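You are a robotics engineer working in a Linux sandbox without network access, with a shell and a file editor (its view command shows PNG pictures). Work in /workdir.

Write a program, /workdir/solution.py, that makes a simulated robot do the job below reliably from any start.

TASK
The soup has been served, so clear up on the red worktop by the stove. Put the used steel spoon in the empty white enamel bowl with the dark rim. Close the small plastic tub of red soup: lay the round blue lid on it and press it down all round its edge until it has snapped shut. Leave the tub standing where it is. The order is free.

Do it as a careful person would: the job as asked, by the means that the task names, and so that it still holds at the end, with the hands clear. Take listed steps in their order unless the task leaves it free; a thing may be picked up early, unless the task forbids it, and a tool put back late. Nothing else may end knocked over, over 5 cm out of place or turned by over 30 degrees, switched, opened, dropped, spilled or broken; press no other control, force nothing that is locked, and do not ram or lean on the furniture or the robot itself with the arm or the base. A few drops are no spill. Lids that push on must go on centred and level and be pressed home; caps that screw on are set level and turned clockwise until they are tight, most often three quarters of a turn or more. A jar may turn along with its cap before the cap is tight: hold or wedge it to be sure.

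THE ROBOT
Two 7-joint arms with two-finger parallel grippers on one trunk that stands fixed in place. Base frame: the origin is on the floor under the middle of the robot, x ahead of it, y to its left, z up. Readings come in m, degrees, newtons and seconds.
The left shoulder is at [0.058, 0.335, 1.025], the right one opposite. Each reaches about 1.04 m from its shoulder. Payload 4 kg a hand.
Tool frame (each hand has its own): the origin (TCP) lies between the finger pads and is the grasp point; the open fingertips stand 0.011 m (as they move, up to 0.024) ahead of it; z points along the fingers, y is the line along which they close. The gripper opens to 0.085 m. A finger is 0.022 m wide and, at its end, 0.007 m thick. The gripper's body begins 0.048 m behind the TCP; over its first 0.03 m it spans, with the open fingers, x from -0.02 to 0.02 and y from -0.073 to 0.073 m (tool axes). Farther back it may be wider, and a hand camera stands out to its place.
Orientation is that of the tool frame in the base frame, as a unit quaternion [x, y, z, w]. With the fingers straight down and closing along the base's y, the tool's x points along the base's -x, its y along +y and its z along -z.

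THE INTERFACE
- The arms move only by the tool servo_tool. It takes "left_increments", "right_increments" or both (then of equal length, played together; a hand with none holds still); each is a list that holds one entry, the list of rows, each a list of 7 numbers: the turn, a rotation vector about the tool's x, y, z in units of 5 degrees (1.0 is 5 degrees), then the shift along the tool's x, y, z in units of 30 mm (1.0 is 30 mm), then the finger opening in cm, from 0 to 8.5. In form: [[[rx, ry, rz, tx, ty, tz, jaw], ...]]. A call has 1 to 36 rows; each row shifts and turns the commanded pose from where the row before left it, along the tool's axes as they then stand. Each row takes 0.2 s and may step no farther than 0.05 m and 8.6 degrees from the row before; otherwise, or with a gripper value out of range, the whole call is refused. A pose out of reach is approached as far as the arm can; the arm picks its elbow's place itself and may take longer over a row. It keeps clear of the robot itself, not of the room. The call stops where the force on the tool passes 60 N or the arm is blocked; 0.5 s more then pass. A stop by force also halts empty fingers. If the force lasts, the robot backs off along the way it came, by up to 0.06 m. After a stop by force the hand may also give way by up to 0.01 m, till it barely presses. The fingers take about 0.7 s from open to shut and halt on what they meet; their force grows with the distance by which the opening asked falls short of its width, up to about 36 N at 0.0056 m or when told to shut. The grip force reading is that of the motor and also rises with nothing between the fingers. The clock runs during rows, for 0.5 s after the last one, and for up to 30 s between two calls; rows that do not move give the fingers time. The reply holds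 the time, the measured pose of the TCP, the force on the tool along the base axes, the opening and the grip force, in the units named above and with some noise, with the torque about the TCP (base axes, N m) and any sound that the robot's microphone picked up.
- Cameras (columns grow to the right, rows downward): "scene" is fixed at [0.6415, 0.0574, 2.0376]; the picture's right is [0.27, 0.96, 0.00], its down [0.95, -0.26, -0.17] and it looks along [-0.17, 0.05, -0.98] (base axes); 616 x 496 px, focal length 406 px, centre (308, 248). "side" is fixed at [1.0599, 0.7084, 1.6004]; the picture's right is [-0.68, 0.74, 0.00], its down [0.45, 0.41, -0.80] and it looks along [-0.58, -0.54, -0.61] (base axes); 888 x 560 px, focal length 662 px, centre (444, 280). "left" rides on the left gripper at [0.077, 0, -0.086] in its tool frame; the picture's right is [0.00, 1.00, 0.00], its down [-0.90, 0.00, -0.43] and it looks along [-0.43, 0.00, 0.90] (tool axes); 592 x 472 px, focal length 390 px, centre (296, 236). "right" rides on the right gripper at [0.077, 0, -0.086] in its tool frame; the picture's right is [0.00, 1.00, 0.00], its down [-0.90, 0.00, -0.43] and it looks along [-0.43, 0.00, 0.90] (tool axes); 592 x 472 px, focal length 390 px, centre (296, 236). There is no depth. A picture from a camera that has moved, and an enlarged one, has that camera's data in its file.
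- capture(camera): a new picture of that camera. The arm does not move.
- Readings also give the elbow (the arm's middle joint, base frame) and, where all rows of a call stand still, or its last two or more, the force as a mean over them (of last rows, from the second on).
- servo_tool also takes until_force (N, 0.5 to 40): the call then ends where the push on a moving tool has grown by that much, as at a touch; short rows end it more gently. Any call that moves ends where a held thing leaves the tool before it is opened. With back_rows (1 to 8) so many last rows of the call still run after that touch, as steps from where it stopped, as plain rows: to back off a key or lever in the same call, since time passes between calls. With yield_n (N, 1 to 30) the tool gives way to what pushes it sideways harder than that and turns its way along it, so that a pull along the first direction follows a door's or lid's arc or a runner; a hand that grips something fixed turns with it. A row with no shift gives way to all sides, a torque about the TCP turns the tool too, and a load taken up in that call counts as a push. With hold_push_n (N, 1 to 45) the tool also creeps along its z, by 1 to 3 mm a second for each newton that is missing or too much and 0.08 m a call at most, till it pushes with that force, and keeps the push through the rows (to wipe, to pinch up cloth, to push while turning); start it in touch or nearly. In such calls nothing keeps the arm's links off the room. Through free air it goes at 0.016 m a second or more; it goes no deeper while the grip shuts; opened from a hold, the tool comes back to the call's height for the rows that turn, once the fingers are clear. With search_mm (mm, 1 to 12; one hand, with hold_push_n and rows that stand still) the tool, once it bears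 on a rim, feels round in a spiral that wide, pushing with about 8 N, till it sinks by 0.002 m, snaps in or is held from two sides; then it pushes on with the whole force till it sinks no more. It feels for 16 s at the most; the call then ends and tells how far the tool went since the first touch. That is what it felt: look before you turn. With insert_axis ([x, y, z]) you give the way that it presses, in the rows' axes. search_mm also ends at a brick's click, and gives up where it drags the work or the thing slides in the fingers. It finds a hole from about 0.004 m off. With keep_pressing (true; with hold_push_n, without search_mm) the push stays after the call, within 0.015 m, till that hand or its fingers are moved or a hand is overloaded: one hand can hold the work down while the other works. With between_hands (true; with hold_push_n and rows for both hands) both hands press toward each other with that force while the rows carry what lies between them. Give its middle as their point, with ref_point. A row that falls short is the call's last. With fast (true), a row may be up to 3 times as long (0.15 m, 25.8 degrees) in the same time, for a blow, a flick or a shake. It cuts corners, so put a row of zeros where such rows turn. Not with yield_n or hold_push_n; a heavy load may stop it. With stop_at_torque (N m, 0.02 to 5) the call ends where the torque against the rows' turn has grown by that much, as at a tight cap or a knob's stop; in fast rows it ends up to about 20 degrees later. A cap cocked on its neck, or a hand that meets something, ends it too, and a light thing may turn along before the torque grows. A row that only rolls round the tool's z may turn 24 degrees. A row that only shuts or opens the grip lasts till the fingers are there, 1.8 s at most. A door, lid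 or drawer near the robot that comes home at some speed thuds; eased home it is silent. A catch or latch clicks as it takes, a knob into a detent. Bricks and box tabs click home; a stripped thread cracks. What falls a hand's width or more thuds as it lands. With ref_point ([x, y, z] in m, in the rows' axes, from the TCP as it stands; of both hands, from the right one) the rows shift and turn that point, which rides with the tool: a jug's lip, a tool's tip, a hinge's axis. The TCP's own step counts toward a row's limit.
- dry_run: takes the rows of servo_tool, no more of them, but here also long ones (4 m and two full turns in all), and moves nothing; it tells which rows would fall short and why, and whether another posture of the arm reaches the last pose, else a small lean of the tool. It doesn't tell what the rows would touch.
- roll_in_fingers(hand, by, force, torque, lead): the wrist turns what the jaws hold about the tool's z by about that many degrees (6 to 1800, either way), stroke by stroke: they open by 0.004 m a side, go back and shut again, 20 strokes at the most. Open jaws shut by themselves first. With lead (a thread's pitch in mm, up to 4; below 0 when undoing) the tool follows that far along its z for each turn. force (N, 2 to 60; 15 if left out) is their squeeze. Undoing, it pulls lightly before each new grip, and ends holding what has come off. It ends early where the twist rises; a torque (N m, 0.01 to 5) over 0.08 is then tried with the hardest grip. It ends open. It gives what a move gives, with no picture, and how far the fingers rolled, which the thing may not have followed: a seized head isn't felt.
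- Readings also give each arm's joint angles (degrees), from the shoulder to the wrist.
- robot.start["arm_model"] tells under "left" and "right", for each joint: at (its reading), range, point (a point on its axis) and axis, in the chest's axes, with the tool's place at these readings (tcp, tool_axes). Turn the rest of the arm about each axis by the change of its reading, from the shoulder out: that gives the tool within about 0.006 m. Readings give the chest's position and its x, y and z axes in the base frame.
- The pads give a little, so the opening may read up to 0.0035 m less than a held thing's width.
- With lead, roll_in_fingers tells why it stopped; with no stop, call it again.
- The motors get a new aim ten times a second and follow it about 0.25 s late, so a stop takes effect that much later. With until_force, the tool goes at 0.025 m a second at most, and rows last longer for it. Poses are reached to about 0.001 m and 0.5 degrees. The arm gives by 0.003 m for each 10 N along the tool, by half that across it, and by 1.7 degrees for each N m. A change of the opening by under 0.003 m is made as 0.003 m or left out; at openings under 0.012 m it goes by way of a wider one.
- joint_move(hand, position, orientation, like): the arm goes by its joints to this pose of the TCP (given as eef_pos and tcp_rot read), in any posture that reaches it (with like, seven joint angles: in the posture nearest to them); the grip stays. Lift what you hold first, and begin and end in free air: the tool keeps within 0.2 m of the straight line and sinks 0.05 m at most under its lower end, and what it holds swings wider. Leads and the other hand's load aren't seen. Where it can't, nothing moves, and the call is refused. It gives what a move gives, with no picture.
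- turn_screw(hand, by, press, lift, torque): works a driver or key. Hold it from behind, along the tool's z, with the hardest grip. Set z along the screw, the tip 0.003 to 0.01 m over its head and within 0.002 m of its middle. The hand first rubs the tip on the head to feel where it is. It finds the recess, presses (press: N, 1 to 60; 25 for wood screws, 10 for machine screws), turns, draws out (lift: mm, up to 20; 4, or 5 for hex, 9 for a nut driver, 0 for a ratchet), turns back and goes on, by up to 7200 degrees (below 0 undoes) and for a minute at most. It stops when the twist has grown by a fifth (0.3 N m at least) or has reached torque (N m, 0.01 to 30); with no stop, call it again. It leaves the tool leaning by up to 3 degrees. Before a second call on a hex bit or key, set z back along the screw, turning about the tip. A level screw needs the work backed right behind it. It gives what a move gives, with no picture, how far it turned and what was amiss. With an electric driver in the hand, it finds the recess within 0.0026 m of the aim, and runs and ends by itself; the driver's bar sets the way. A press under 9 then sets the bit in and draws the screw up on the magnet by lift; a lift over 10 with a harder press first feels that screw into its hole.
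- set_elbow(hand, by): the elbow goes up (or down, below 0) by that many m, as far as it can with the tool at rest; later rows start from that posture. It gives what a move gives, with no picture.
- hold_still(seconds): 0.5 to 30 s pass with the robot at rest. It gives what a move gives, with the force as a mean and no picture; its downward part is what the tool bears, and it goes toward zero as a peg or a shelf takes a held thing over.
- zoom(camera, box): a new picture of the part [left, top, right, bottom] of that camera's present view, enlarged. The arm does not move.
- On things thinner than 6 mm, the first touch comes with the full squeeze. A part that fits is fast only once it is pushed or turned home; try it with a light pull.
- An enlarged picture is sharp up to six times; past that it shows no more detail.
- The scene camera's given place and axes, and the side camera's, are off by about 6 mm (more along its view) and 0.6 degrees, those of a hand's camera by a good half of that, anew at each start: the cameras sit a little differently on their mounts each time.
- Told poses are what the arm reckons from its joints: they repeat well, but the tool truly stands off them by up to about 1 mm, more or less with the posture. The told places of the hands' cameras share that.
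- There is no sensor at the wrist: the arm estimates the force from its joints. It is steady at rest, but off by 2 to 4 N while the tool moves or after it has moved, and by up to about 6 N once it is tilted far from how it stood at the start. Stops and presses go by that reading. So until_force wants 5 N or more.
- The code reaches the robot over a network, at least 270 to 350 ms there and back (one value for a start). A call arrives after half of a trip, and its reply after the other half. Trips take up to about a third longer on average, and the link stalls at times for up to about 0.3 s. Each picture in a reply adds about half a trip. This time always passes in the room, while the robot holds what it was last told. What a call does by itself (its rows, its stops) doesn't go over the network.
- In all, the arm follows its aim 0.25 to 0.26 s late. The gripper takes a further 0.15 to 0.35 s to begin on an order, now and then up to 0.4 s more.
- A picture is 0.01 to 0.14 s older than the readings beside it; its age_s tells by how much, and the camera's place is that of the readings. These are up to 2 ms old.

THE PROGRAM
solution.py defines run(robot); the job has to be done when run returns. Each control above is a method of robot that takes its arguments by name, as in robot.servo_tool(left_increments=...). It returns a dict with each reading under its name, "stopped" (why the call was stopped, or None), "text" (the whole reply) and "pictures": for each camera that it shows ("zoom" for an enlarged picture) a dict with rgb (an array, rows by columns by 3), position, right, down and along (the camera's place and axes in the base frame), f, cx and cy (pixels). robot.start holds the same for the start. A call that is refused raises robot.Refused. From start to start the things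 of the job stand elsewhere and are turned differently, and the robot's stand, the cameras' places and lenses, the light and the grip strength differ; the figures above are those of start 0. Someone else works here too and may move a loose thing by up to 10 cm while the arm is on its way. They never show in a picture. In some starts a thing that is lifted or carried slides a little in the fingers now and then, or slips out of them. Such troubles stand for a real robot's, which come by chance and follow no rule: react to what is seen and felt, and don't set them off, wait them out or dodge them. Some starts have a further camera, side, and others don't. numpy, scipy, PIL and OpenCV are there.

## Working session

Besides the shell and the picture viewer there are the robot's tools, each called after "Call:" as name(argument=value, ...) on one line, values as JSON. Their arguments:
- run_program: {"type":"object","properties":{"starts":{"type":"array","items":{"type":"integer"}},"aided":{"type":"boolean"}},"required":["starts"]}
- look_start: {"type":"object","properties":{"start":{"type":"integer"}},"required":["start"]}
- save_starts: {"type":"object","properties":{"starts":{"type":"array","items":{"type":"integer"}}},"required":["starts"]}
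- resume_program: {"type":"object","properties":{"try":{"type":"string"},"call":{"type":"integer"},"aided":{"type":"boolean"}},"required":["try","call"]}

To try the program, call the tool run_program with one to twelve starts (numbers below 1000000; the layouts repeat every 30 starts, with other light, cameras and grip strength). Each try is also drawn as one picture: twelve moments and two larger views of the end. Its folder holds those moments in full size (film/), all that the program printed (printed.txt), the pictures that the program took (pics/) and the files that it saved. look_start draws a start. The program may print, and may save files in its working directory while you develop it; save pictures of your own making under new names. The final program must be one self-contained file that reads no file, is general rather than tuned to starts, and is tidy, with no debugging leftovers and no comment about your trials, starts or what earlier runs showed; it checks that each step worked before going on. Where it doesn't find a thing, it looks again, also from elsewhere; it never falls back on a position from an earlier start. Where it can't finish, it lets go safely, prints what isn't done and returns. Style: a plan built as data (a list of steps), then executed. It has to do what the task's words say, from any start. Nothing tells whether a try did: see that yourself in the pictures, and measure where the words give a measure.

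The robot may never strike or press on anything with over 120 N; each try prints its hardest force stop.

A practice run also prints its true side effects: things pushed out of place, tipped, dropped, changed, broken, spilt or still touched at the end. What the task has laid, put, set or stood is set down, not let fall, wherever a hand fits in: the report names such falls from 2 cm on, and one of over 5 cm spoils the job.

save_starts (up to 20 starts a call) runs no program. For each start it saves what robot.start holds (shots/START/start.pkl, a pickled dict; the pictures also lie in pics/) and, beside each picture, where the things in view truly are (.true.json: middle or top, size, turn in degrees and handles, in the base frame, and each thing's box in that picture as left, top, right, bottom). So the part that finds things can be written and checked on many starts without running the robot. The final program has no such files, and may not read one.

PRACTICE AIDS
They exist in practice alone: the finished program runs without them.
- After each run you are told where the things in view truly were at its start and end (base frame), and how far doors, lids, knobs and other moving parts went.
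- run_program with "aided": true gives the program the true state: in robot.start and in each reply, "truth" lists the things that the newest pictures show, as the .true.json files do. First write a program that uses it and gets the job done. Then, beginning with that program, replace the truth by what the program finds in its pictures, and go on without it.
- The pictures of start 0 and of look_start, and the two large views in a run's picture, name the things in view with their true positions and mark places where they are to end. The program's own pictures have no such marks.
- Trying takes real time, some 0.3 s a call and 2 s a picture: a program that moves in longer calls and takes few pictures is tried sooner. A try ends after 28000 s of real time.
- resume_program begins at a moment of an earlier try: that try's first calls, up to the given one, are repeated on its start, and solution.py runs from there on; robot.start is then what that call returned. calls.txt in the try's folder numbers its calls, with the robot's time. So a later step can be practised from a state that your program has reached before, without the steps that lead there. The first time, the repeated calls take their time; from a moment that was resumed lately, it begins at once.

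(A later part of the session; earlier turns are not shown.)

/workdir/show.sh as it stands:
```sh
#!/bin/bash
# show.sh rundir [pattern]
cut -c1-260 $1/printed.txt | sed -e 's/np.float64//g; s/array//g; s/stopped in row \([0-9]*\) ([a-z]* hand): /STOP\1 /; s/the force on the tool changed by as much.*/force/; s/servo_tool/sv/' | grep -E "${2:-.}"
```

```bash
cd /workdir; ./show.sh runs/023_start3 'Now|That|REFUSED|handle score'; ./show.sh runs/023_start4 'Now|That|REFUSED|handle score|#1[0-9] ' | cut -c1-200; ls runs/023_start3/pics | grep png | head -30 | tr '\n' ' '
```

```text
Now: put the spoon in the bowl.
    handle score 0.9385294
Now: lay the lid on the tub.
That did not work: the lid is no longer where it was.
    handle score 0.94844437
Now: lay the lid on the tub.
That did not work: the lid is no longer where it was.
    handle score 0.89347124
Now: lay the lid on the tub.
That did not work: the lid is no longer where it was.
    handle score 0.8745003
Now: lay the lid on the tub.
That did not work: the lid is no longer where it was.
    handle score 0.91235614
Now: lay the lid on the tub.
That did not work: the lid is no longer where it was.
    handle score 0.9136439
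Now: lay the lid on the tub.
That did not work: the lid is no longer where it was.
    handle score 0.93196225
Now: put the spoon in the bowl.
  #10 sv l t=40 [0.6562, 0.2057, 0.9458] F [0.1, 0.7, 0.5] gap 0.04 [   9   46   -5   56    4   78 -114]
  #11 sv l t=41 [0.6562, 0.2056, 0.9459] F [0.4, 0.7, 0.5] gap 0.04 [   9   46   -5   56    4   78 -114]
  #12 capture left spoon [0.728, 0.157, 0.914] y-65.0 t0 [0.91, 0.919]; bowl [0.809, 0.016, 0.953] y-45.0 t0 [0.91, 0.995]; tub [0.638, -0.147, 0.945] y50.0 t0 [0.91, 0.98]; lid [0.549, -0.011, 0.915]
That did not work: the spoon is no longer where it was.
  #13 sv l t=43 [0.6557, 0.2051, 0.9766] F [0.2, 1.5, -1.5] gap 0.04 [  10   45   -5   52    3   83 -114]
  #14 sv l t=46 [0.5384, 0.2306, 1.1602] F [0.0, 0.8, -0.8] gap 0.04 [   8   26   -6   53    3  102 -113]
  #15 joint_move l t=55 [0.5176, 0.1793, 1.2945] F [-0.1, 1.6, -3.6] gap 0.04 [  3   0   4  77 -32  72  47]
  #16 sv l t=57 [0.5178, 0.1794, 1.2945] F [-0.1, 1.4, -3.4] gap 0.0853 [  3   0   4  77 -32  72  47]
  #17 capture left spoon [0.728, 0.157, 0.914] y-65.0 t0 [0.91, 0.919]; bowl [0.809, 0.016, 0.953] y-45.0 t0 [0.91, 0.995]; tub [0.638, -0.147, 0.945] y50.0 t0 [0.91, 0.98]; lid [0.549, -0.011, 0.915]
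Now: put the spoon in the bowl.
That did not work: the left arm cannot reach there.
  #18 joint_move l t=64 [0.5178, 0.1794, 1.2945] F [-0.1, 1.4, -3.5] gap 0.0853 [  3   0   4  77 -32  72  47]
  #19 capture left spoon [0.728, 0.157, 0.914] y-65.0 t0 [0.91, 0.919]; bowl [0.809, 0.016, 0.953] y-45.0 t0 [0.91, 0.995]; tub [0.638, -0.147, 0.945] y50.0 t0 [0.91, 0.98]; lid [0.549, -0.011, 0.915]
Now: put the spoon in the bowl.
That did not work: the left arm cannot reach there.
Now: put the spoon in the bowl.
That did not work: the left arm cannot reach there.
Now: put the spoon in the bowl.
That did not work: the left arm cannot reach there.
Now: put the spoon in the bowl.
That did not work: the left arm cannot reach there.
Now: lay the lid on the tub.
That did not work: the right arm finds no clear way.
Now: lay the lid on the tub.
That did not work: the right arm finds no clear way.
Now: lay the lid on the tub.
That did not work: the right arm finds no clear way.
Now: lay the lid on the tub.
That did not work: the right arm finds no clear way.
Now: lay the lid on the tub.
That did not work: the right arm finds no clear way.
Now: lay the lid on the tub.
That did not work: the right arm finds no clear way.
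000_left.png 000_right.png 000_scene.png 000_side.png 001_scene.png 006_left.png 012_left.png 016_left.png 026_scene.png 030_scene.png 038_left.png 045_right.png 047_right.png 054_left.png 060_right.png 062_right.png 069_left.png 074_right.png 076_right.png 082_left.png 087_right.png 090_right.png 096_left.png 101_right.png 103_right.png 109_left.png 114_right.png 116_right.png 122_left.png 
```

```bash
cd /workdir; ls; ls parts runs; cat build.sh; cat parts/a_base* parts/b_view*
```

```text
__pycache__
build.sh
dev.py
ex.py
kin.py
lib0.py
mont.py
parts
pics
runs
shots
show.sh
solution.py
start0
t_b.py
t_cal.py
t_cal2.py
t_col.py
t_find.py
t_plan.py
t_plan2.py
tab.py
tmp
x1.py
x2.py
x3.py
xdev.py
parts:
a_base.py
b_view.py
c_find.py
d_arm.py
e_spoonplan.py
f_motion.py
g_job.py
h_spoon.py
i_lid.py
j_plan.py

runs:
003_start0
004_start0
005_start0
006_start0
007_start0
008_start0
009_start0
010_start0
011_start0
012_start0
013_start0
014_start12
015_start12
016_start0
017_start0
018_start0
018_start1
018_start3
019_start3
020_start0
020_start1
020_start3
021_start3
022_start1
023_start3
023_start4
#!/bin/bash
# build.sh extra.py ... : concatenates the parts and the extras
cd /workdir; cat parts/*.py "$@" > solution.py; python3 -m py_compile solution.py
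"""Clear up after the soup: put the spoon in the enamel bowl and snap the lid onto the tub.

The fixed camera gives a first idea of where things are, and the hand cameras, calibrated on their own finger
pads, give the exact places. Every move is first simulated with a model of the arm and the furniture. The lid
is too wide for the jaws, so it is slid part way over the worktop's free edge and taken by its faces.
"""
import copy
from dataclasses import dataclass

import cv2
import numpy as np
from scipy.spatial.transform import Rotation

UP = np.array([0.0, 0.0, 1.0])

# Sizes (m). A round thing's shape is its radius at the top, its radius at the foot and its height.
TOP_Z, TOP_THICK, TOP_WIDTH, TOP_DEPTH = 0.91, 0.04, 0.41, 0.66
LID_R, LID_H = 0.058, 0.010
TUB_R, TUB_Z = 0.055, TOP_Z + 0.070
BOWL_R, BOWL_Z = 0.076, TOP_Z + 0.084
LID, TUB, BOWL = (LID_R, LID_R, LID_H), (TUB_R, 0.046, TUB_Z - TOP_Z), (BOWL_R, BOWL_R, 0.0)
OPEN = 0.085


class Trouble(Exception):
    """A step did not work; the executor decides whether to try again."""


# ---------------------------------------------------------------- geometry

def unit(v):
    v = np.asarray(v, float)
    return v / (np.linalg.norm(v, axis=-1, keepdims=True) + 1e-15)


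def heading(degrees):
    a = np.radians(degrees)
    return np.stack([np.cos(a), np.sin(a), np.zeros_like(a)], -1)


def bearing(v):
    return np.degrees(np.arctan2(v[..., 1], v[..., 0]))


def wrap(degrees):
    return (degrees + 180) % 360 - 180


def at_height(points, z):
    return np.asarray(points, float)[..., :2] @ np.eye(2, 3) + np.asarray(z)[..., None] * UP


def apart(a, b):
    """Distance as seen from above."""
    return np.linalg.norm(a[..., :2] - b[..., :2], axis=-1)


def grid(*values):
    """All combinations of the values, one to a row."""
    return np.stack(np.meshgrid(*values, indexing='ij'), -1).reshape(-1, len(values))


def turn(axis, degrees):
    return Rotation.from_rotvec(np.radians(degrees)[..., None] * np.eye(3)['xyz'.index(axis)]).as_matrix()


def turned(axes, v):
    return (axes @ np.asarray(v, float)[..., None])[..., 0]


def tool_axes(azimuth, tilt, roll):
    """Fingers `tilt` degrees from straight down, toward `azimuth`. Roll 180 has the camera on top, 90 on the left."""
    return turn('z', azimuth) @ turn('y', 180 - tilt) @ turn('z', roll)


def between(a, b, pace, swing):
    """Evenly spaced poses after pose a up to pose b. A pose is a position and axes, or arrays of them."""
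    rotation = Rotation.from_matrix(np.swapaxes(a[1], -1, -2) @ b[1]).as_rotvec()
    count = max(np.linalg.norm(b[0] - a[0], axis=-1).max() / pace, np.degrees(np.linalg.norm(rotation, axis=-1)).max() / swing)
    shares = np.linspace(0, 1, int(count - 1e-6) + 2)[1:]
    return [(a[0] + t * (b[0] - a[0]), a[1] @ Rotation.from_rotvec(t * rotation).as_matrix()) for t in shares]


def shifted(pose, by):
    return pose[0] + by, pose[1]


def pick(poses, which):
    return [(position[which], axes[which]) for position, axes in poses]


# ---------------------------------------------------------------- pictures

class View:
    """A picture with its camera, and the colour measures that tell the things apart."""

    def __init__(self, picture):
        red, green, blue = cv2.split(np.asarray(picture['rgb'], np.float32))
        total = red + green + blue + 20
        self.pale = np.minimum(np.minimum(red, green), blue)
        self.blue = blue - red
        self.warm = (red - green) / total
        self.crimson = (red - 2 * green + blue - 2 * np.abs(green - blue)) / total
        self.clear = np.pad(np.ones(np.subtract(red.shape, 4), np.uint8), 2)
        self.place = np.array(picture['position'], float)
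        self.axes = Rotation.from_matrix(np.array([picture[k] for k in ('right', 'down', 'along')]).T).as_matrix()
        self.f = picture['f']
        self.centre = np.array([picture['cx'], picture['cy']], float)

    def remounted(self, mount):
        """The same picture with the camera shifted (m) and turned (rad) in its own axes."""
        other = copy.copy(self)
        other.place = self.place + self.axes @ mount[:3]
        other.axes = self.axes @ Rotation.from_rotvec(mount[3:]).as_matrix()
        return other

    def pixels(self, points):
        local = (points - self.place) @ self.axes
        return self.centre + self.f * local[..., :2] / np.maximum(local[..., 2:], 1e-3)

    def hide(self, corners):
        """Leave out of account what lies behind the convex body with these corners."""
        cv2.fillConvexPoly(self.clear, cv2.convexHull(self.pixels(corners).round().astype(np.int32)), 0)

    def shows(self, pixels):
        return sample(self.clear, pixels) > 0

    def scale(self, point):
        """Pixels to the metre at this point."""
        return self.f / max((point - self.place) @ self.axes[:, 2], 0.02)


def sample(image, pixels):
    """The image at these pixels (rows by columns by 2); zero outside."""
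    where = np.clip(pixels - 0.5, -9, 9999).astype(np.float32)
    return cv2.remap(image, where[..., 0], where[..., 1], cv2.INTER_LINEAR)


def contrast(view, image, points, outward, most):
    """For each row of edge points, how much higher `image` is just inside than just outside (at most 1)."""
    scores = []
    for rows in np.array_split(points, len(points) // 2000 + 1):
        inside, outside = view.pixels(rows - outward), view.pixels(rows + outward)
        step = np.clip((sample(image, inside) - sample(image, outside)) / most, -0.5, 1)
        scores.append((step * view.shows(inside) * view.shows(outside)).mean(1))
    return np.concatenate(scores)


def in_picture(view, points, along, outward):
    """Edge points with the edge's direction and a direction off the thing, as pixels and normals to the edge."""
    pixels = view.pixels(points)
    along, outward = (view.pixels(points + 1e-4 * way) - pixels for way in (along, outward))
    across = unit(along[:, ::-1] * [1, -1])
    return pixels, across * np.sign((across * outward).sum(1, keepdims=True))


def fit_edges(view, image, outline, guess, spread, reaches, least_step):
    """Fit a shape to the edges at which `image` falls from inside to outside.

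    outline(values) gives the shape's edge in the picture, and `spread` how far each value may be off the
    guess. Returns the values and the share of the edge in view that the picture bears out.
    """
    guess, spread = np.asarray(guess, float), np.asarray(spread, float)
    values = guess
    for reach in reaches:
        points, outward = outline(values)
        pace = max(0.5, reach / 16)
        offsets = np.arange(-reach - 2 * pace, reach + 2.5 * pace, pace)
        rays = points[:, None] + offsets[:, None] * outward[:, None]
        profile = sample(cv2.GaussianBlur(image, (0, 0), max(0.6, pace)), rays)
        fall = profile[:, :-4] - profile[:, 4:]
        peak = np.clip((fall * (1 - 0.5 * (offsets[2:-2] / reach) ** 2)).argmax(1), 1, fall.shape[1] - 2)
        before, top, after = (fall[np.arange(len(fall)), peak + k] for k in (-1, 0, 1))
        vertex = np.clip(0.5 * (before - after) / np.minimum(before - 2 * top + after, -1e-9), -1, 1)
        exists = outward.any(1)
        in_view = exists & view.shows(rays).all(1)
        good = in_view & (top > least_step)
        if good.sum() < 8:
            return values, 0.0
        miss = (offsets[peak + 2] + vertex * pace)[good]
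        slope = np.stack([((outline(values + 1e-4 * step)[0] - points) * outward).sum(1)[good] * 1e4
                          for step in np.diag(spread)], 1)
        change = np.zeros(len(values))
        for width in np.geomspace(reach, max(0.4, reach / 5), 10):
            weighted = slope.T / (width ** 2 + (miss - slope @ change) ** 2)
            change = np.linalg.solve(weighted @ slope + np.eye(len(values)), weighted @ miss - (values - guess) / spread)
        values = values + change * spread
    return values, (np.abs(miss - slope @ change) < 0.4 * reach).sum() / max(in_view.sum(), 0.7 * exists.sum())


def calibrate(view, pose, gap):
    """The mounting error of a hand camera, from the light strips on the sides of its open finger pads."""
    x, inner, outer, near, far = 0.011, gap / 2 + 0.0015, gap / 2 + 0.0067, -0.0265, 0.0078
    long, short = np.linspace(near + 0.002, far - 0.002, 12), np.linspace(inner + 0.001, outer - 0.001, 6)
    edges = [([x, side * y, z], [0, side * out, 0]) for side in (-1, 1)
             for y, out in ((inner, -1), (outer, 1)) for z in long]
    edges += [([x, side * y, z], [0, 0, out]) for side in (-1, 1) for z, out in ((near, -1), (far, 1)) for y in short]
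    points, outward = (turned(pose[1], part) for part in zip(*edges))
    points, along = points + pose[0], np.cross(pose[1][:, 0], outward)
    shifts = grid(*[np.linspace(-0.009, 0.009, 19)] * 2, np.linspace(-0.014, 0.014, 15))
    scores = contrast(view, np.log(view.pale + 20), points - turned(view.axes, shifts)[:, None], 0.0012 * outward, 0.6)
    mount, support = fit_edges(view, view.pale, lambda m: in_picture(view.remounted(m), points, along, outward),
                               [*shifts[scores.argmax()], 0, 0, 0], [0.01] * 3 + [0.003] * 3, (6, 3, 2.5), 10)
    return mount if support > 0.8 else None
```

```bash
cd /workdir; cat parts/c_find*
```

```text
# ---------------------------------------------------------------- finding things

@dataclass
class Worktop:
    """Its front corner on the free side; `u` runs from there to the wall and `v` to the stove."""
    corner: np.ndarray
    azimuth: float

    @property
    def u(self):
        return heading(self.azimuth)

    @property
    def v(self):
        return heading(self.azimuth + 90)

    def local(self, points):
        return (points - at_height(self.corner, 0)) @ turn('z', self.azimuth)

    def point(self, u, v, z):
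        return at_height(self.corner + np.multiply.outer(u, self.u) + np.multiply.outer(v, self.v), z)

    def places(self, z, pace):
        return self.point(*grid(np.arange(-0.02, TOP_DEPTH - 0.1, pace), np.arange(-0.02, TOP_WIDTH + 0.03, pace)).T, z)


@dataclass
class Spoon:
    centre: np.ndarray
    azimuth: float  # toward its head

    def point(self, along):
        return self.centre + np.multiply.outer(along, heading(self.azimuth))


def worktop_edges(view, corner, azimuth, count):
    """The front and free edges as the camera sees them: the slab's lower edge where its side shows."""
    u, v = heading(azimuth), heading(azimuth + 90)
    along, outward = np.repeat([v, u], count, 0), np.repeat([-u, -v], count, 0)
    points = corner[..., None, :] + np.tile(np.linspace(0.01, 0.39, count), 2)[:, None] * along
    return points - TOP_THICK * UP * (((view.place - points) * outward).sum(-1, keepdims=True) > 0), along, outward


def fit_worktop(view, near, reach):
    reaches = np.maximum(4, np.array([reach, reach / 2, 0.003]) * view.scale(near.point(0.1, 0.1, TOP_Z)))
    values, support = fit_edges(view, view.crimson, lambda w: in_picture(view, *worktop_edges(view, at_height(w, TOP_Z), w[2], 60)),
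                                [*near.corner[:2], near.azimuth], [reach, reach, 50 * reach], reaches, 0.05)
    return Worktop(at_height(values, TOP_Z), values[2]), support


def find_worktop(view):
    corners = grid(np.arange(0.2, 0.8, 0.01), np.arange(-0.35, 0.3, 0.01), [TOP_Z])
    smooth, found = cv2.GaussianBlur(view.crimson, (0, 0), 1.5), []
    for azimuth in range(-70, -19, 5):
        points, _, outward = worktop_edges(view, corners, azimuth, 16)
        scores = contrast(view, smooth, points, 0.012 * outward, 0.2)
        found.append((scores.max(), scores.argmax(), azimuth))
    _, best, azimuth = max(found)
    top, support = fit_worktop(view, Worktop(corners[best], azimuth), 0.025)
    return top if support > 0.5 else None


def round_outline(view, shape, centre, normal=UP):
    """The outline, from any side, of a round thing with the middle of its top at `centre`."""
    radius, foot_radius, height = shape
    first = unit(np.cross([0, 1, 0], normal))
    plane = np.array([first, np.cross(normal, first)])
    eye = view.place - centre
    over, flare = eye @ normal, (radius - foot_radius) / max(height, 1e-6)
    grazing = np.degrees(np.arccos(np.clip((radius + flare * over) / np.linalg.norm(plane @ eye), -1, 1)))
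    angles = np.arange(0, 360, 4.0)
    ring = heading(angles + bearing(plane @ eye))[:, :2] @ plane
    facing = np.abs(wrap(angles)) < grazing
    flanks = np.repeat(heading(bearing(plane @ eye) + np.array([-grazing, grazing]))[:, :2] @ plane, 12, 0)
    down = (foot_radius - radius) * flanks - height * normal
    points = np.r_[radius * ring, foot_radius * ring - height * normal,
                   radius * flanks + np.tile(np.linspace(0.2, 0.8, 12), 2)[:, None] * down]
    along = np.r_[np.tile(np.cross(normal, ring), (2, 1)), unit(down)]
    long_flanks = height * np.linalg.norm(plane @ unit(eye)) * view.scale(centre) > 12 and 0 < grazing
    exists = np.r_[facing != (over > 0), facing != (over < -height), [long_flanks] * 24]
    return in_picture(view, centre + points, along, (points + height / 2 * normal) * exists[:, None])


def fit_round(view, image, shape, guess, step, reach=0.006):
    """Where an upright round thing near `guess` is, from the edges at which `image` falls outward."""
    values, support = fit_edges(
        view, image, lambda v: round_outline(view, np.add(shape, [v[3], v[3], 0]), v[:3]), [*guess, 0],
        [0.01, 0.01, 0.0005, 0.0005], np.maximum(3, np.array([reach, 0.003, 0.002]) * view.scale(guess)), step / 3)
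    return at_height(values, guess[2]), support


def find_round(view, image, shape, places, step, accept):
    """The middle of the top of the round thing with this shape whose inside passes `accept`, seen from above."""
    radius, foot_radius, height = shape
    ring = heading(np.arange(32) * 360 / 32)
    points = places[:, None] + radius * ring
    facing = ((view.place - points) * (height * ring - (radius - foot_radius) * UP)).sum(-1, keepdims=True) > 0
    points = points + facing * ((foot_radius - radius) * ring - height * UP)
    scores = contrast(view, cv2.GaussianBlur(image, (0, 0), 0.7), points, 0.003 * ring, step)
    for _ in range(4):
        guess = places[scores.argmax()]
        centre, support = fit_round(view, image, shape, guess, step)
        inside = view.pixels(centre + np.linspace(0.15, 0.85, 8)[:, None, None] * radius * ring)
        seen = view.shows(inside)
        if support > 0.55 and seen.any() and accept(lambda measure: sample(measure, inside)[seen]):
            return centre
        scores[apart(places, guess) < 0.03] = -1
    return None


def find_tub(view, top):
    return find_round(view, view.pale, TUB, top.places(TUB_Z, 0.004), 50, lambda inside: (inside(view.warm) > 0.2).mean() > 0.12)


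def find_tub_under(view, lid):
    """The tub from its foot and flanks, for a lid that lies on it or is held over it."""
    ring = 1.04 * LID_R * heading(np.arange(0, 360, 15))
    rest = view.remounted(np.zeros(6))
    rest.clear = view.clear.copy()
    rest.hide(lid + np.r_[ring + 0.003 * UP, ring - LID_H * UP])
    tub, support = fit_round(rest, view.pale, TUB, at_height(lid, TUB_Z), 50, 0.02)
    return tub if support > 0.3 else None


def find_bowl(view, top):
    return find_round(view, np.log(view.pale + 15), BOWL, top.places(BOWL_Z, 0.003), 0.7,
                      lambda inside: ((np.abs(inside(view.warm)) < 0.1) & (inside(view.pale) > 25)).mean() > 0.6)


def fit_tilted_lid(view, guess, normal=UP, reach=0.012):
    """The middle of the lid's top and its upward direction, for a lid that need not lie level."""
    values, support = fit_edges(
        view, view.blue, lambda v: round_outline(view, LID, v[:3], unit([v[3], v[4], 1])), [*guess, *normal[:2]],
        [0.01, 0.01, 0.005, 0.1, 0.1], np.maximum(3, np.array([reach, reach / 2, 0.003, 0.0015]) * view.scale(guess)), 8)
    return values[:3], unit([values[3], values[4], 1]), support


def find_lid(view, top):
    """The lid, lying level on the worktop or else at any height and tilt."""
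    lid = find_round(view, view.blue, LID, top.places(TOP_Z + LID_H, 0.004), 60, lambda inside: (inside(view.blue) > 15).mean() > 0.5)
    guesses = [] if lid is None else [lid]
    places = top.places(TUB_Z + LID_H / 2, 0.004)
    disc = places[:, None] + np.concatenate([r * LID_R * heading(np.arange(0, 360, 30)) for r in (0.4, 0.9)])
    blueness = np.clip(sample(view.blue, view.pixels(disc)), 0, 30).mean(1)
    if blueness.max() > 15:
        guesses.append(places[blueness > 0.95 * blueness.max()].mean(0))
    fits = [fit_tilted_lid(view, guess) for guess in guesses]
    centre, _, support = max(fits, key=lambda fit: fit[2], default=(None, None, 0))
    if support < 0.6:
        return None
    return lid if lid is not None and centre[2] < lid[2] + 0.015 else centre


def handle_width(along):
    return np.interp(along, (-0.078, 0.032), (0.018, 0.006))


# One side of the spoon: along it from its middle, out from its axis, and up from what it lies on.
SPOON_SIDE = np.array([(s, handle_width(s) / 2, 0.002) for s in np.linspace(-0.078, 0.028, 16)]
                      + [(0.061 - 0.0295 * np.cos(a), 0.019 * np.sin(a), 0.008) for a in np.radians(range(30, 170, 15))])


def spoon_outline(view, values):
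    side = np.r_[[(-0.09, 0.0035, 0.002), (-0.085, 0.007, 0.002)], SPOON_SIDE]
    edge = turned(turn('z', values[2]), np.r_[side, side[::-1] * [1, -1, 1]])
    along = unit(np.roll(edge, -1, 0) - np.roll(edge, 1, 0))
    return in_picture(view, at_height(values, TOP_Z) + edge, along, np.cross(UP, along))


def fit_spoon(view, near, reach=0.008):
    values, support = fit_edges(view, -view.warm, lambda s: spoon_outline(view, s), [*near.centre[:2], near.azimuth],
                                [0.005, 0.005, 4], np.maximum(3, np.array([reach, 0.004, 0.002]) * view.scale(near.centre)), 0.05)
    return Spoon(at_height(values, TOP_Z), values[2]), support


def find_spoon(view, top):
    """The spoon lying on the worktop: a grey shape with red on both sides all along."""
    pace, border = 0.0015, 0.13
    u, v = np.meshgrid(np.arange(-border, TOP_DEPTH, pace), np.arange(-border, TOP_WIDTH + border, pace))
    pixels = view.pixels(top.point(u, v, TOP_Z + 0.003))
    red = np.where(view.shows(pixels), sample(cv2.GaussianBlur(view.warm, (0, 0), 0.6), pixels), np.float32(0.1))
    surround = cv2.blur(red, (21, 21))
    trough = (red == cv2.erode(red, np.ones((1, 3), np.uint8))) | (red == cv2.erode(red, np.ones((3, 1), np.uint8)))
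    on_top = (np.minimum(u, v) > -0.02) & (u < TOP_DEPTH - 0.11) & (v < TOP_WIDTH + 0.02)
    rows, columns = np.nonzero(trough & on_top & (surround > 0.13) & (red < surround - 0.06))
    if not len(rows):
        return None

    def redness(azimuth, share, beyond):
        shape = turned(turn('z', azimuth), SPOON_SIDE * [1, share, 1] + [0, beyond, 0])
        steps = np.round(shape / pace).astype(int)
        return red[rows[:, None] + steps[:, 1], columns[:, None] + steps[:, 0]]

    found = []
    for azimuth in range(0, 360, 4):
        inside = sum(redness(azimuth, share, 0) for share in (-0.5, 0, 0.5)) / 3
        beside = np.minimum(redness(azimuth, 1, 0.006), redness(azimuth, -1, -0.006))
        scores = np.clip((beside - inside) / 0.2, -0.3, 1).mean(1)
        found.append((scores.max(), rows[scores.argmax()], columns[scores.argmax()], azimuth))
    score, row, column, azimuth = max(found)
    spoon, support = fit_spoon(view, Spoon(top.point(u[row, column], v[row, column], TOP_Z), azimuth + top.azimuth))
    return spoon if score > 0.5 and support > 0.4 else None


def find_handle(view, bowl):
    """The end of the handle of a spoon that leans in the bowl: a strip unlike both its sides, running out over the rim."""
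    crossing, skew, slope = grid(np.arange(0, 360, 2), np.arange(-30, 31, 6), (35, 42)).T
    beyond = np.linspace(-0.06, 0.036, 25)
    way = turned(turn('z', crossing + skew) @ turn('y', -slope), [1, 0, 0])
    middle = (bowl + 0.002 * UP + BOWL_R * heading(crossing))[:, None] + beyond[:, None] * way[:, None]
    aside = (handle_width(-0.047 - beyond) / 2 + 0.003)[:, None] * heading(crossing + skew + 90)[:, None]
    image = cv2.GaussianBlur(np.log(view.pale + 15), (0, 0), 0.6)
    pixels = [view.pixels(middle + side * aside) for side in (-1, 0, 1)]
    left, strip, right = (sample(image, p) for p in pixels)
    unlike = np.maximum(strip - np.maximum(left, right), np.minimum(left, right) - strip)
    unlike = np.clip(unlike / 0.2, -0.5, 1) * view.shows(pixels[0]) * view.shows(pixels[2])
    scores = unlike.mean(1)
    print("    handle score", scores.max())
    return middle[scores.argmax(), -1] if scores.max() > 0.55 else None
```

```bash
cd /workdir; cat parts/d_arm* parts/e_spoonplan*
```

```text
# ---------------------------------------------------------------- the arms and the room

def tip_reach(gap):
    """How far the fingertips stand ahead of the TCP at this opening."""
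    return np.sqrt(0.0571 ** 2 - (gap / 2 - 0.005) ** 2) - 0.0328


def hand_balls(gap):
    """Balls (x, y, z, radius) in the tool frame that fill out the hand, with some room to spare."""
    half, tip = gap / 2, tip_reach(gap)
    finger = [(x, half + 0.0035, tip - back, 0.004) for x in (-0.007, 0.007) for back in (0.004, 0.017, 0.03)]
    finger += [(0, half + 0.008, tip - 0.014, 0.007), (0, half + 0.010, tip - 0.03, 0.009),
               (0, half + 0.014, tip - 0.049, 0.015), (0, 0.044 + 0.15 * gap, -0.067, 0.018), (0.055, 0.03, -0.153, 0.032)]
    body = [(0, 0, z, 0.045) for z in (-0.095, -0.13, -0.17, -0.21, -0.25)]
    body += [(0, 0, -0.065, 0.028), (-0.034, 0, -0.103, 0.028), (0.045, 0, -0.105, 0.028), (0.078, 0, -0.105, 0.031)]
    return np.r_[finger, np.multiply(finger, [1, -1, 1, 1]), body]


def carried(balls, pose):
    """Balls given in the tool frame, in the base frame."""
    centres = pose[0][..., None, :] + balls[..., :3] @ np.swapaxes(pose[1], -1, -2)
    return np.concatenate([centres, np.broadcast_to(balls[..., 3:], (*centres.shape[:-1], 1))], -1)


class Room:
    """What an arm has to keep clear of: the furniture round the worktop, upright round things and the bowl."""

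    # From and to, in the worktop's u, v and height.
    FURNITURE = np.array([
        [(0.0, 0.0, 0.0), (TOP_DEPTH, TOP_WIDTH, TOP_Z)],
        [(-0.06, 0.03, 0.0), (0.0, TOP_WIDTH, 0.86)],  # drawer handles
        [(-0.04, TOP_WIDTH, 0.0), (0.7, 1.3, 0.95)],  # stove
        [(-0.12, TOP_WIDTH, 0.0), (0.0, 1.3, 0.9)],  # its knobs and door handle
        [(0.25, -0.02, 1.33), (0.7, 0.46, 2.3)],  # wall cupboard
        [(0.12, 0.43, 1.44), (0.7, 1.3, 2.3)],  # hood
        [(0.62, -1.5, 0.0), (0.8, 1.3, 2.3)],  # wall
    ])

    def __init__(self, top, posts=(), bowl=None, back=0.4):
        """Posts are a top's middle and a shape. From u = `back` on stand the things that are no part of the job."""
        self.top, self.posts, self.bowl = top, posts, bowl
        self.boxes = [*self.FURNITURE, [(back, 0.015, TOP_Z), (0.7, TOP_WIDTH, 1.05)]]

    def is_clear(self, balls):
        points = balls[..., :3]
        if self.top is None:
            return (points[..., 2] - balls[..., 3] > 1.05).all(-1)
        local = self.top.local(points)
        free = [np.linalg.norm(local - np.clip(local, low, high), axis=-1) for low, high in self.boxes]
        for centre, (radius, foot_radius, height) in self.posts:
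            over = points[..., 2] - centre[2]
            beside = apart(points, centre) - np.interp(over, (-height, 0), (foot_radius, radius))
            free.append(np.hypot(np.maximum(beside, 0), np.maximum(over, 0)))
        if self.bowl is not None:
            free.append(np.hypot(apart(points, self.bowl) - BOWL_R - 0.001, np.maximum(points[..., 2] - BOWL_Z, 0)) - 0.005)
        return (np.min(free, 0) > balls[..., 3]).all(-1)


class Chain:
    """The joints of one arm, for many postures at once (degrees, one posture to a row)."""

    def __init__(self, model, chest, chest_axes):
        self.rest, self.range = np.array(model['at']), np.array(model['range'])
        self.points = chest + np.array(model['point']) @ chest_axes
        self.axes = unit(model['axis']) @ chest_axes
        self.tcp = chest + np.array(model['tcp']) @ chest_axes
        self.tool = Rotation.from_matrix((np.array(model['tool_axes']) @ chest_axes).T).as_matrix()
        self.shoulder = self.points[1]

    def forward(self, postures):
        """The tool's pose, and each joint's place and axis."""
        total, place, points, axes = np.eye(3)[None], self.points[:1], [], []
        for axis, angle, link in zip(self.axes, np.radians(postures - self.rest).T, np.diff([*self.points, self.tcp], axis=0)):
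            cross, angle = np.cross(np.eye(3), axis), angle[:, None, None]
            total = total @ (np.eye(3) + np.sin(angle) * cross + (1 - np.cos(angle)) * cross @ cross)
            points.append(np.broadcast_to(place, (len(postures), 3)))
            axes.append(total @ axis)
            place = place + total @ link
        return (place, total @ self.tool), np.stack(points, 1), np.stack(axes, 1)

    def solve(self, postures, pose, rounds):
        """Bring the tool to the pose with the least motion of the joints, as the robot does; and whether it got there."""
        for _ in range(rounds):
            (tcp, tool), points, axes = self.forward(postures)
            miss = np.c_[pose[0] - tcp, 0.3 * Rotation.from_matrix(pose[1] @ tool.transpose(0, 2, 1)).as_rotvec()]
            effect = np.concatenate([np.cross(axes, tcp[:, None] - points), 0.3 * axes], 2)
            step = np.degrees(turned(effect, np.linalg.solve(effect.transpose(0, 2, 1) @ effect + 1e-4 * np.eye(6), miss[..., None])[..., 0]))
            postures = postures + step * np.minimum(1, 25 / (np.abs(step).max(1, keepdims=True) + 1e-9))
        return postures, np.linalg.norm(miss, axis=1) < 0.002

    def allows(self, postures):
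        spare = np.array([5, 5, 5, 3, 5, 3, 6])
        return ((postures > self.range[:, 0] + spare) & (postures < self.range[:, 1] - spare)).all(1) & (postures[:, 3] > 14)

    def postures_for(self, pose):
        """For each pose six postures (three places of the elbow, the wrist bent either way): which pose, and the posture."""
        which, elbow = grid(np.arange(len(pose[0])), [0, -40, 40]).T
        facing = -bearing(self.wrist(pose) - self.shoulder)[which]
        seeds = np.outer(facing, [1, 0, 0, 0, 0, 0, 0]) + np.outer(elbow, [-0.9, 0, 1, 0, 0, 0, 0]) + [0, 35, 0, 80, 0, 45, 0]
        postures, reached = self.solve(seeds, (pose[0][which], pose[1][which]), 25)
        postures = wrap(np.r_[postures, postures * [1, 1, 1, 1, 1, -1, 1] + [0, 0, 0, 0, 180, 0, 180]])
        good = np.tile(reached, 2) & self.allows(postures)
        return np.tile(which, 2)[good], postures[good]

    @staticmethod
    def wrist(pose):
        return pose[0] - 0.3095 * pose[1][..., 2]

    def stretch(self, pose):
        return np.linalg.norm(self.wrist(pose) - self.shoulder, axis=-1)

    def drawn_in(self, pose, stretch):
        """The pose, moved level toward the shoulder as far as needed to have the wrist within this distance."""
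        arm = self.wrist(pose) - self.shoulder
        excess = apart(arm, 0 * arm) - np.sqrt(np.maximum(stretch ** 2 - arm[..., 2] ** 2, 0.01))
        return shifted(pose, -np.maximum(excess, 0)[..., None] * unit(at_height(arm, 0)))

    def balls(self, postures, gap):
        pose, points, _ = self.forward(postures)
        limbs = [points[:, a] + share * (points[:, b] - points[:, a]) for a, b in ((1, 3), (3, 5)) for share in (0.5, 0.75, 1)]
        limbs = np.concatenate([np.stack(limbs, 1), np.full((len(postures), len(limbs), 1), 0.075)], 2)
        return np.concatenate([carried(hand_balls(gap), pose), limbs], 1)

    def follow(self, postures, stops, room, gap, load=None):
        """Simulate straight moves from the first stop through the others: the last postures, and which moves go well."""
        postures, good = postures.copy(), np.ones(len(postures), bool)
        for a, b in zip(stops, stops[1:]):
            for position, axes in between(a, b, 0.025, 8) if good.any() else ():
                live = np.nonzero(good)[0]
                if len(live):
                    pose = position[live], axes[live]
                    postures[live], reached = self.solve(postures[live], pose, 3)
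                    good[live] = reached & self.allows(postures[live]) & room.is_clear(self.balls(postures[live], gap))
                    if load is not None:
                        good[live] &= room.is_clear(carried(load[live], pose))
        return postures, good


# ---------------------------------------------------------------- choosing how to take and set down the spoon

SPOON_GAP = 0.04
ENTRY_Z = 1.16

# Balls along the spoon, in its own frame: x toward the head, z up from what it lies on.
SPOON_BALLS = np.array([(s, 0, 0.001, 0.001) for s in np.arange(-0.09, 0.04, 0.004)]
                       + [(0.061, 0, 0.001, 0.001), (0.078, 0, 0.003, 0.001), (0.089, 0, 0.008, 0.001)]
                       + [(s, side * out, 0.008, 0.001) for s, out in ((0.061, 0.019), (0.08, 0.014)) for side in (-1, 1)])


def entry_above(chain, top, pose):
    """A pose high over and short of this one, clear of the wall cupboard, to which the arm can swing safely."""
    pose = chain.drawn_in((at_height(pose[0], ENTRY_Z), pose[1]), 0.66)
    return shifted(pose, -np.maximum(top.local(chain.wrist(pose))[..., :1] - 0.12, 0) * top.u)


def fingertip_pose(point, axes, gap=0.0):
    """The pose with these axes at which the fingertips' lowest corner rests on the point."""
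    corner = np.multiply.outer(-0.007 * np.clip(20 * axes[..., 2, 0], -1, 1), [1, 0, 0]) + [0, 0, tip_reach(gap) - 0.004]
    return point + 0.004 * UP - turned(axes, corner), axes


def spoon_in_bowl(slope, roll):
    """The lowest pose of a spoon with this slope and roll whose head is in the bowl; the bowl's axis is the z axis."""
    axes = turn('y', slope) @ turn('x', roll)
    points = turned(axes, SPOON_BALLS[:, :3])
    shifts = np.arange(-0.07, 0.0, 0.001)
    radii = np.hypot(points[:, 0] + shifts[:, None], points[:, 1])
    ground = np.interp(radii, (0.04, 0.062, 0.069, 0.07, 0.086, 0.087), (0.007, 0.02, 0.05, 0.085, 0.085, 0)) + TOP_Z
    heights = (ground - points[:, 2]).max(1) + 0.004
    return np.array([shifts[heights.argmin()], 0, heights.min()]), axes


def spoon_placings(scene):
    """Poses in which the spoon may be let go, with the head on the bowl's floor and the handle on the rim, and their costs."""
    azimuth, slope, roll = grid(np.arange(0, 360, 15), (36, 43, 50, 57), np.arange(-75, 76, 15)).T
    leaning = {key: spoon_in_bowl(*key) for key in set(zip(slope, roll))}
    position, axes = (np.array(part) for part in zip(*(leaning[key] for key in zip(slope, roll))))
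    handle_end = scene.bowl - 0.12 * heading(azimuth)
    from_tub = np.inf if scene.tub is None else apart(handle_end, scene.tub)
    free = (from_tub > 0.125) & (scene.top.local(handle_end)[:, 0] < 0.39)
    pose = at_height(scene.bowl, 0) + turned(turn('z', azimuth), position), turn('z', azimuth) @ axes
    cost = (roll / 45) ** 2 + ((slope - 40) / 15) ** 2 + (from_tub < 0.16)
    return pick([pose], free)[0], cost[free]


def spoon_grasps(spoon):
    """Poses that pinch the handle's edges, where along the handle they do, and their costs."""
    along, lean, roll = grid((-0.062, -0.04, -0.015), np.arange(-55, 56, 11), (0, 180)).T
    cost = (lean / 50) ** 2 + (along + 0.062) * 25 + 0.5 * (lean * (roll - 90) < -900)
    return fingertip_pose(spoon.point(along), tool_axes(spoon.azimuth, lean, roll)), along, cost


def held_as(grasp, spoon):
    """The spoon's pose in the tool frame."""
    back = np.swapaxes(grasp[1], -1, -2)
    return turned(back, spoon.centre - grasp[0]), back @ turn('z', spoon.azimuth)


def approach_stops(chain, top, pose):
    """The stops by which the hand comes down to just over a pose."""
    hover = chain.drawn_in(shifted(pose, 0.1 * UP), 0.71)
    return [entry_above(chain, top, pose), hover, shifted(pose, 0.025 * UP), shifted(pose, 0.006 * UP)]


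def carry_stops(chain, grasp, held, placing):
    """The stops from just off the worktop to where the spoon is let go."""
    axes = placing[1] @ np.swapaxes(held[1], -1, -2)
    release = placing[0] - turned(axes, held[0]), axes
    lifted = chain.drawn_in(shifted(grasp, 0.135 * UP), 0.70)
    return [shifted(grasp, 0.015 * UP), lifted, chain.drawn_in(shifted(release, 0.11 * UP), 0.71), shifted(release, 0.02 * UP), release]


def plan_carry(chain, room, postures, grasp, held, costs, placings):
    """Of these grasps and the placings, the cheapest pair that can be carried out: which grasp, its cost and the stops."""
    g, p = grid(np.arange(len(costs)), np.arange(len(placings[1]))).T
    stops = carry_stops(chain, *pick([grasp, held], g), *pick([placings[0]], p))
    stretch = chain.stretch(stops[-1])
    swing = Rotation.from_matrix(stops[0][1] @ stops[-1][1].transpose(0, 2, 1)).magnitude()
    cost = costs[g] + placings[1][p] + (swing / 2) ** 2 + np.maximum(stretch - 0.69, 0) * 30
    order = np.argsort(cost)
    order = order[(stretch[order] < 0.722) & (stops[-1][1][order, 2, 2] < -0.15)]
    for batch in np.array_split(order, len(order) // 400 + 1)[:25]:
        batch = batch[room.is_clear(carried(hand_balls(0.03), pick(stops, batch)[-1]))]
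        if len(batch):
            load = carried(SPOON_BALLS[::3] + [0, 0, 0, 0.012], *pick([held], g[batch]))
            ends, good = chain.follow(postures[g[batch]], pick(stops[:3], batch), room, 0.016, load)
            good &= chain.follow(ends, pick(stops[2:], batch), room, 0.016, load - [0, 0, 0, 0.0125])[1]
            if good.any():
                best = batch[good.argmax()]
                return g[best], cost[best], pick(stops, best)
    return None


def plan_spoon(chain, room, spoon, placings):
    """The best way for this arm to take the spoon so that it can also set it down: cost, posture, stops, place on the handle."""
    grasp, along, cost = spoon_grasps(spoon)
    stops = approach_stops(chain, room.top, grasp)
    which, postures = chain.postures_for(stops[0])
    keep = chain.stretch(grasp)[which] < 0.722
    which, postures = which[keep], postures[keep]
    if not len(which):
        return None
    ends, good = chain.follow(postures, pick(stops, which), room, SPOON_GAP)
    which, postures, ends = which[good], postures[good], ends[good]
    if not len(which):
        return None
    cost = (cost + np.maximum(chain.stretch(grasp) - 0.69, 0) * 30)[which] + np.abs(postures[:, 2]) / 150 + np.abs(postures[:, 4]) / 300
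    grasp = pick([grasp], which)[0]
    carry = plan_carry(chain, room, ends, grasp, held_as(grasp, spoon), cost, placings)
    return carry and (carry[1], postures[carry[0]], pick(stops, which[carry[0]]), along[which[carry[0]]], carry[2])
```

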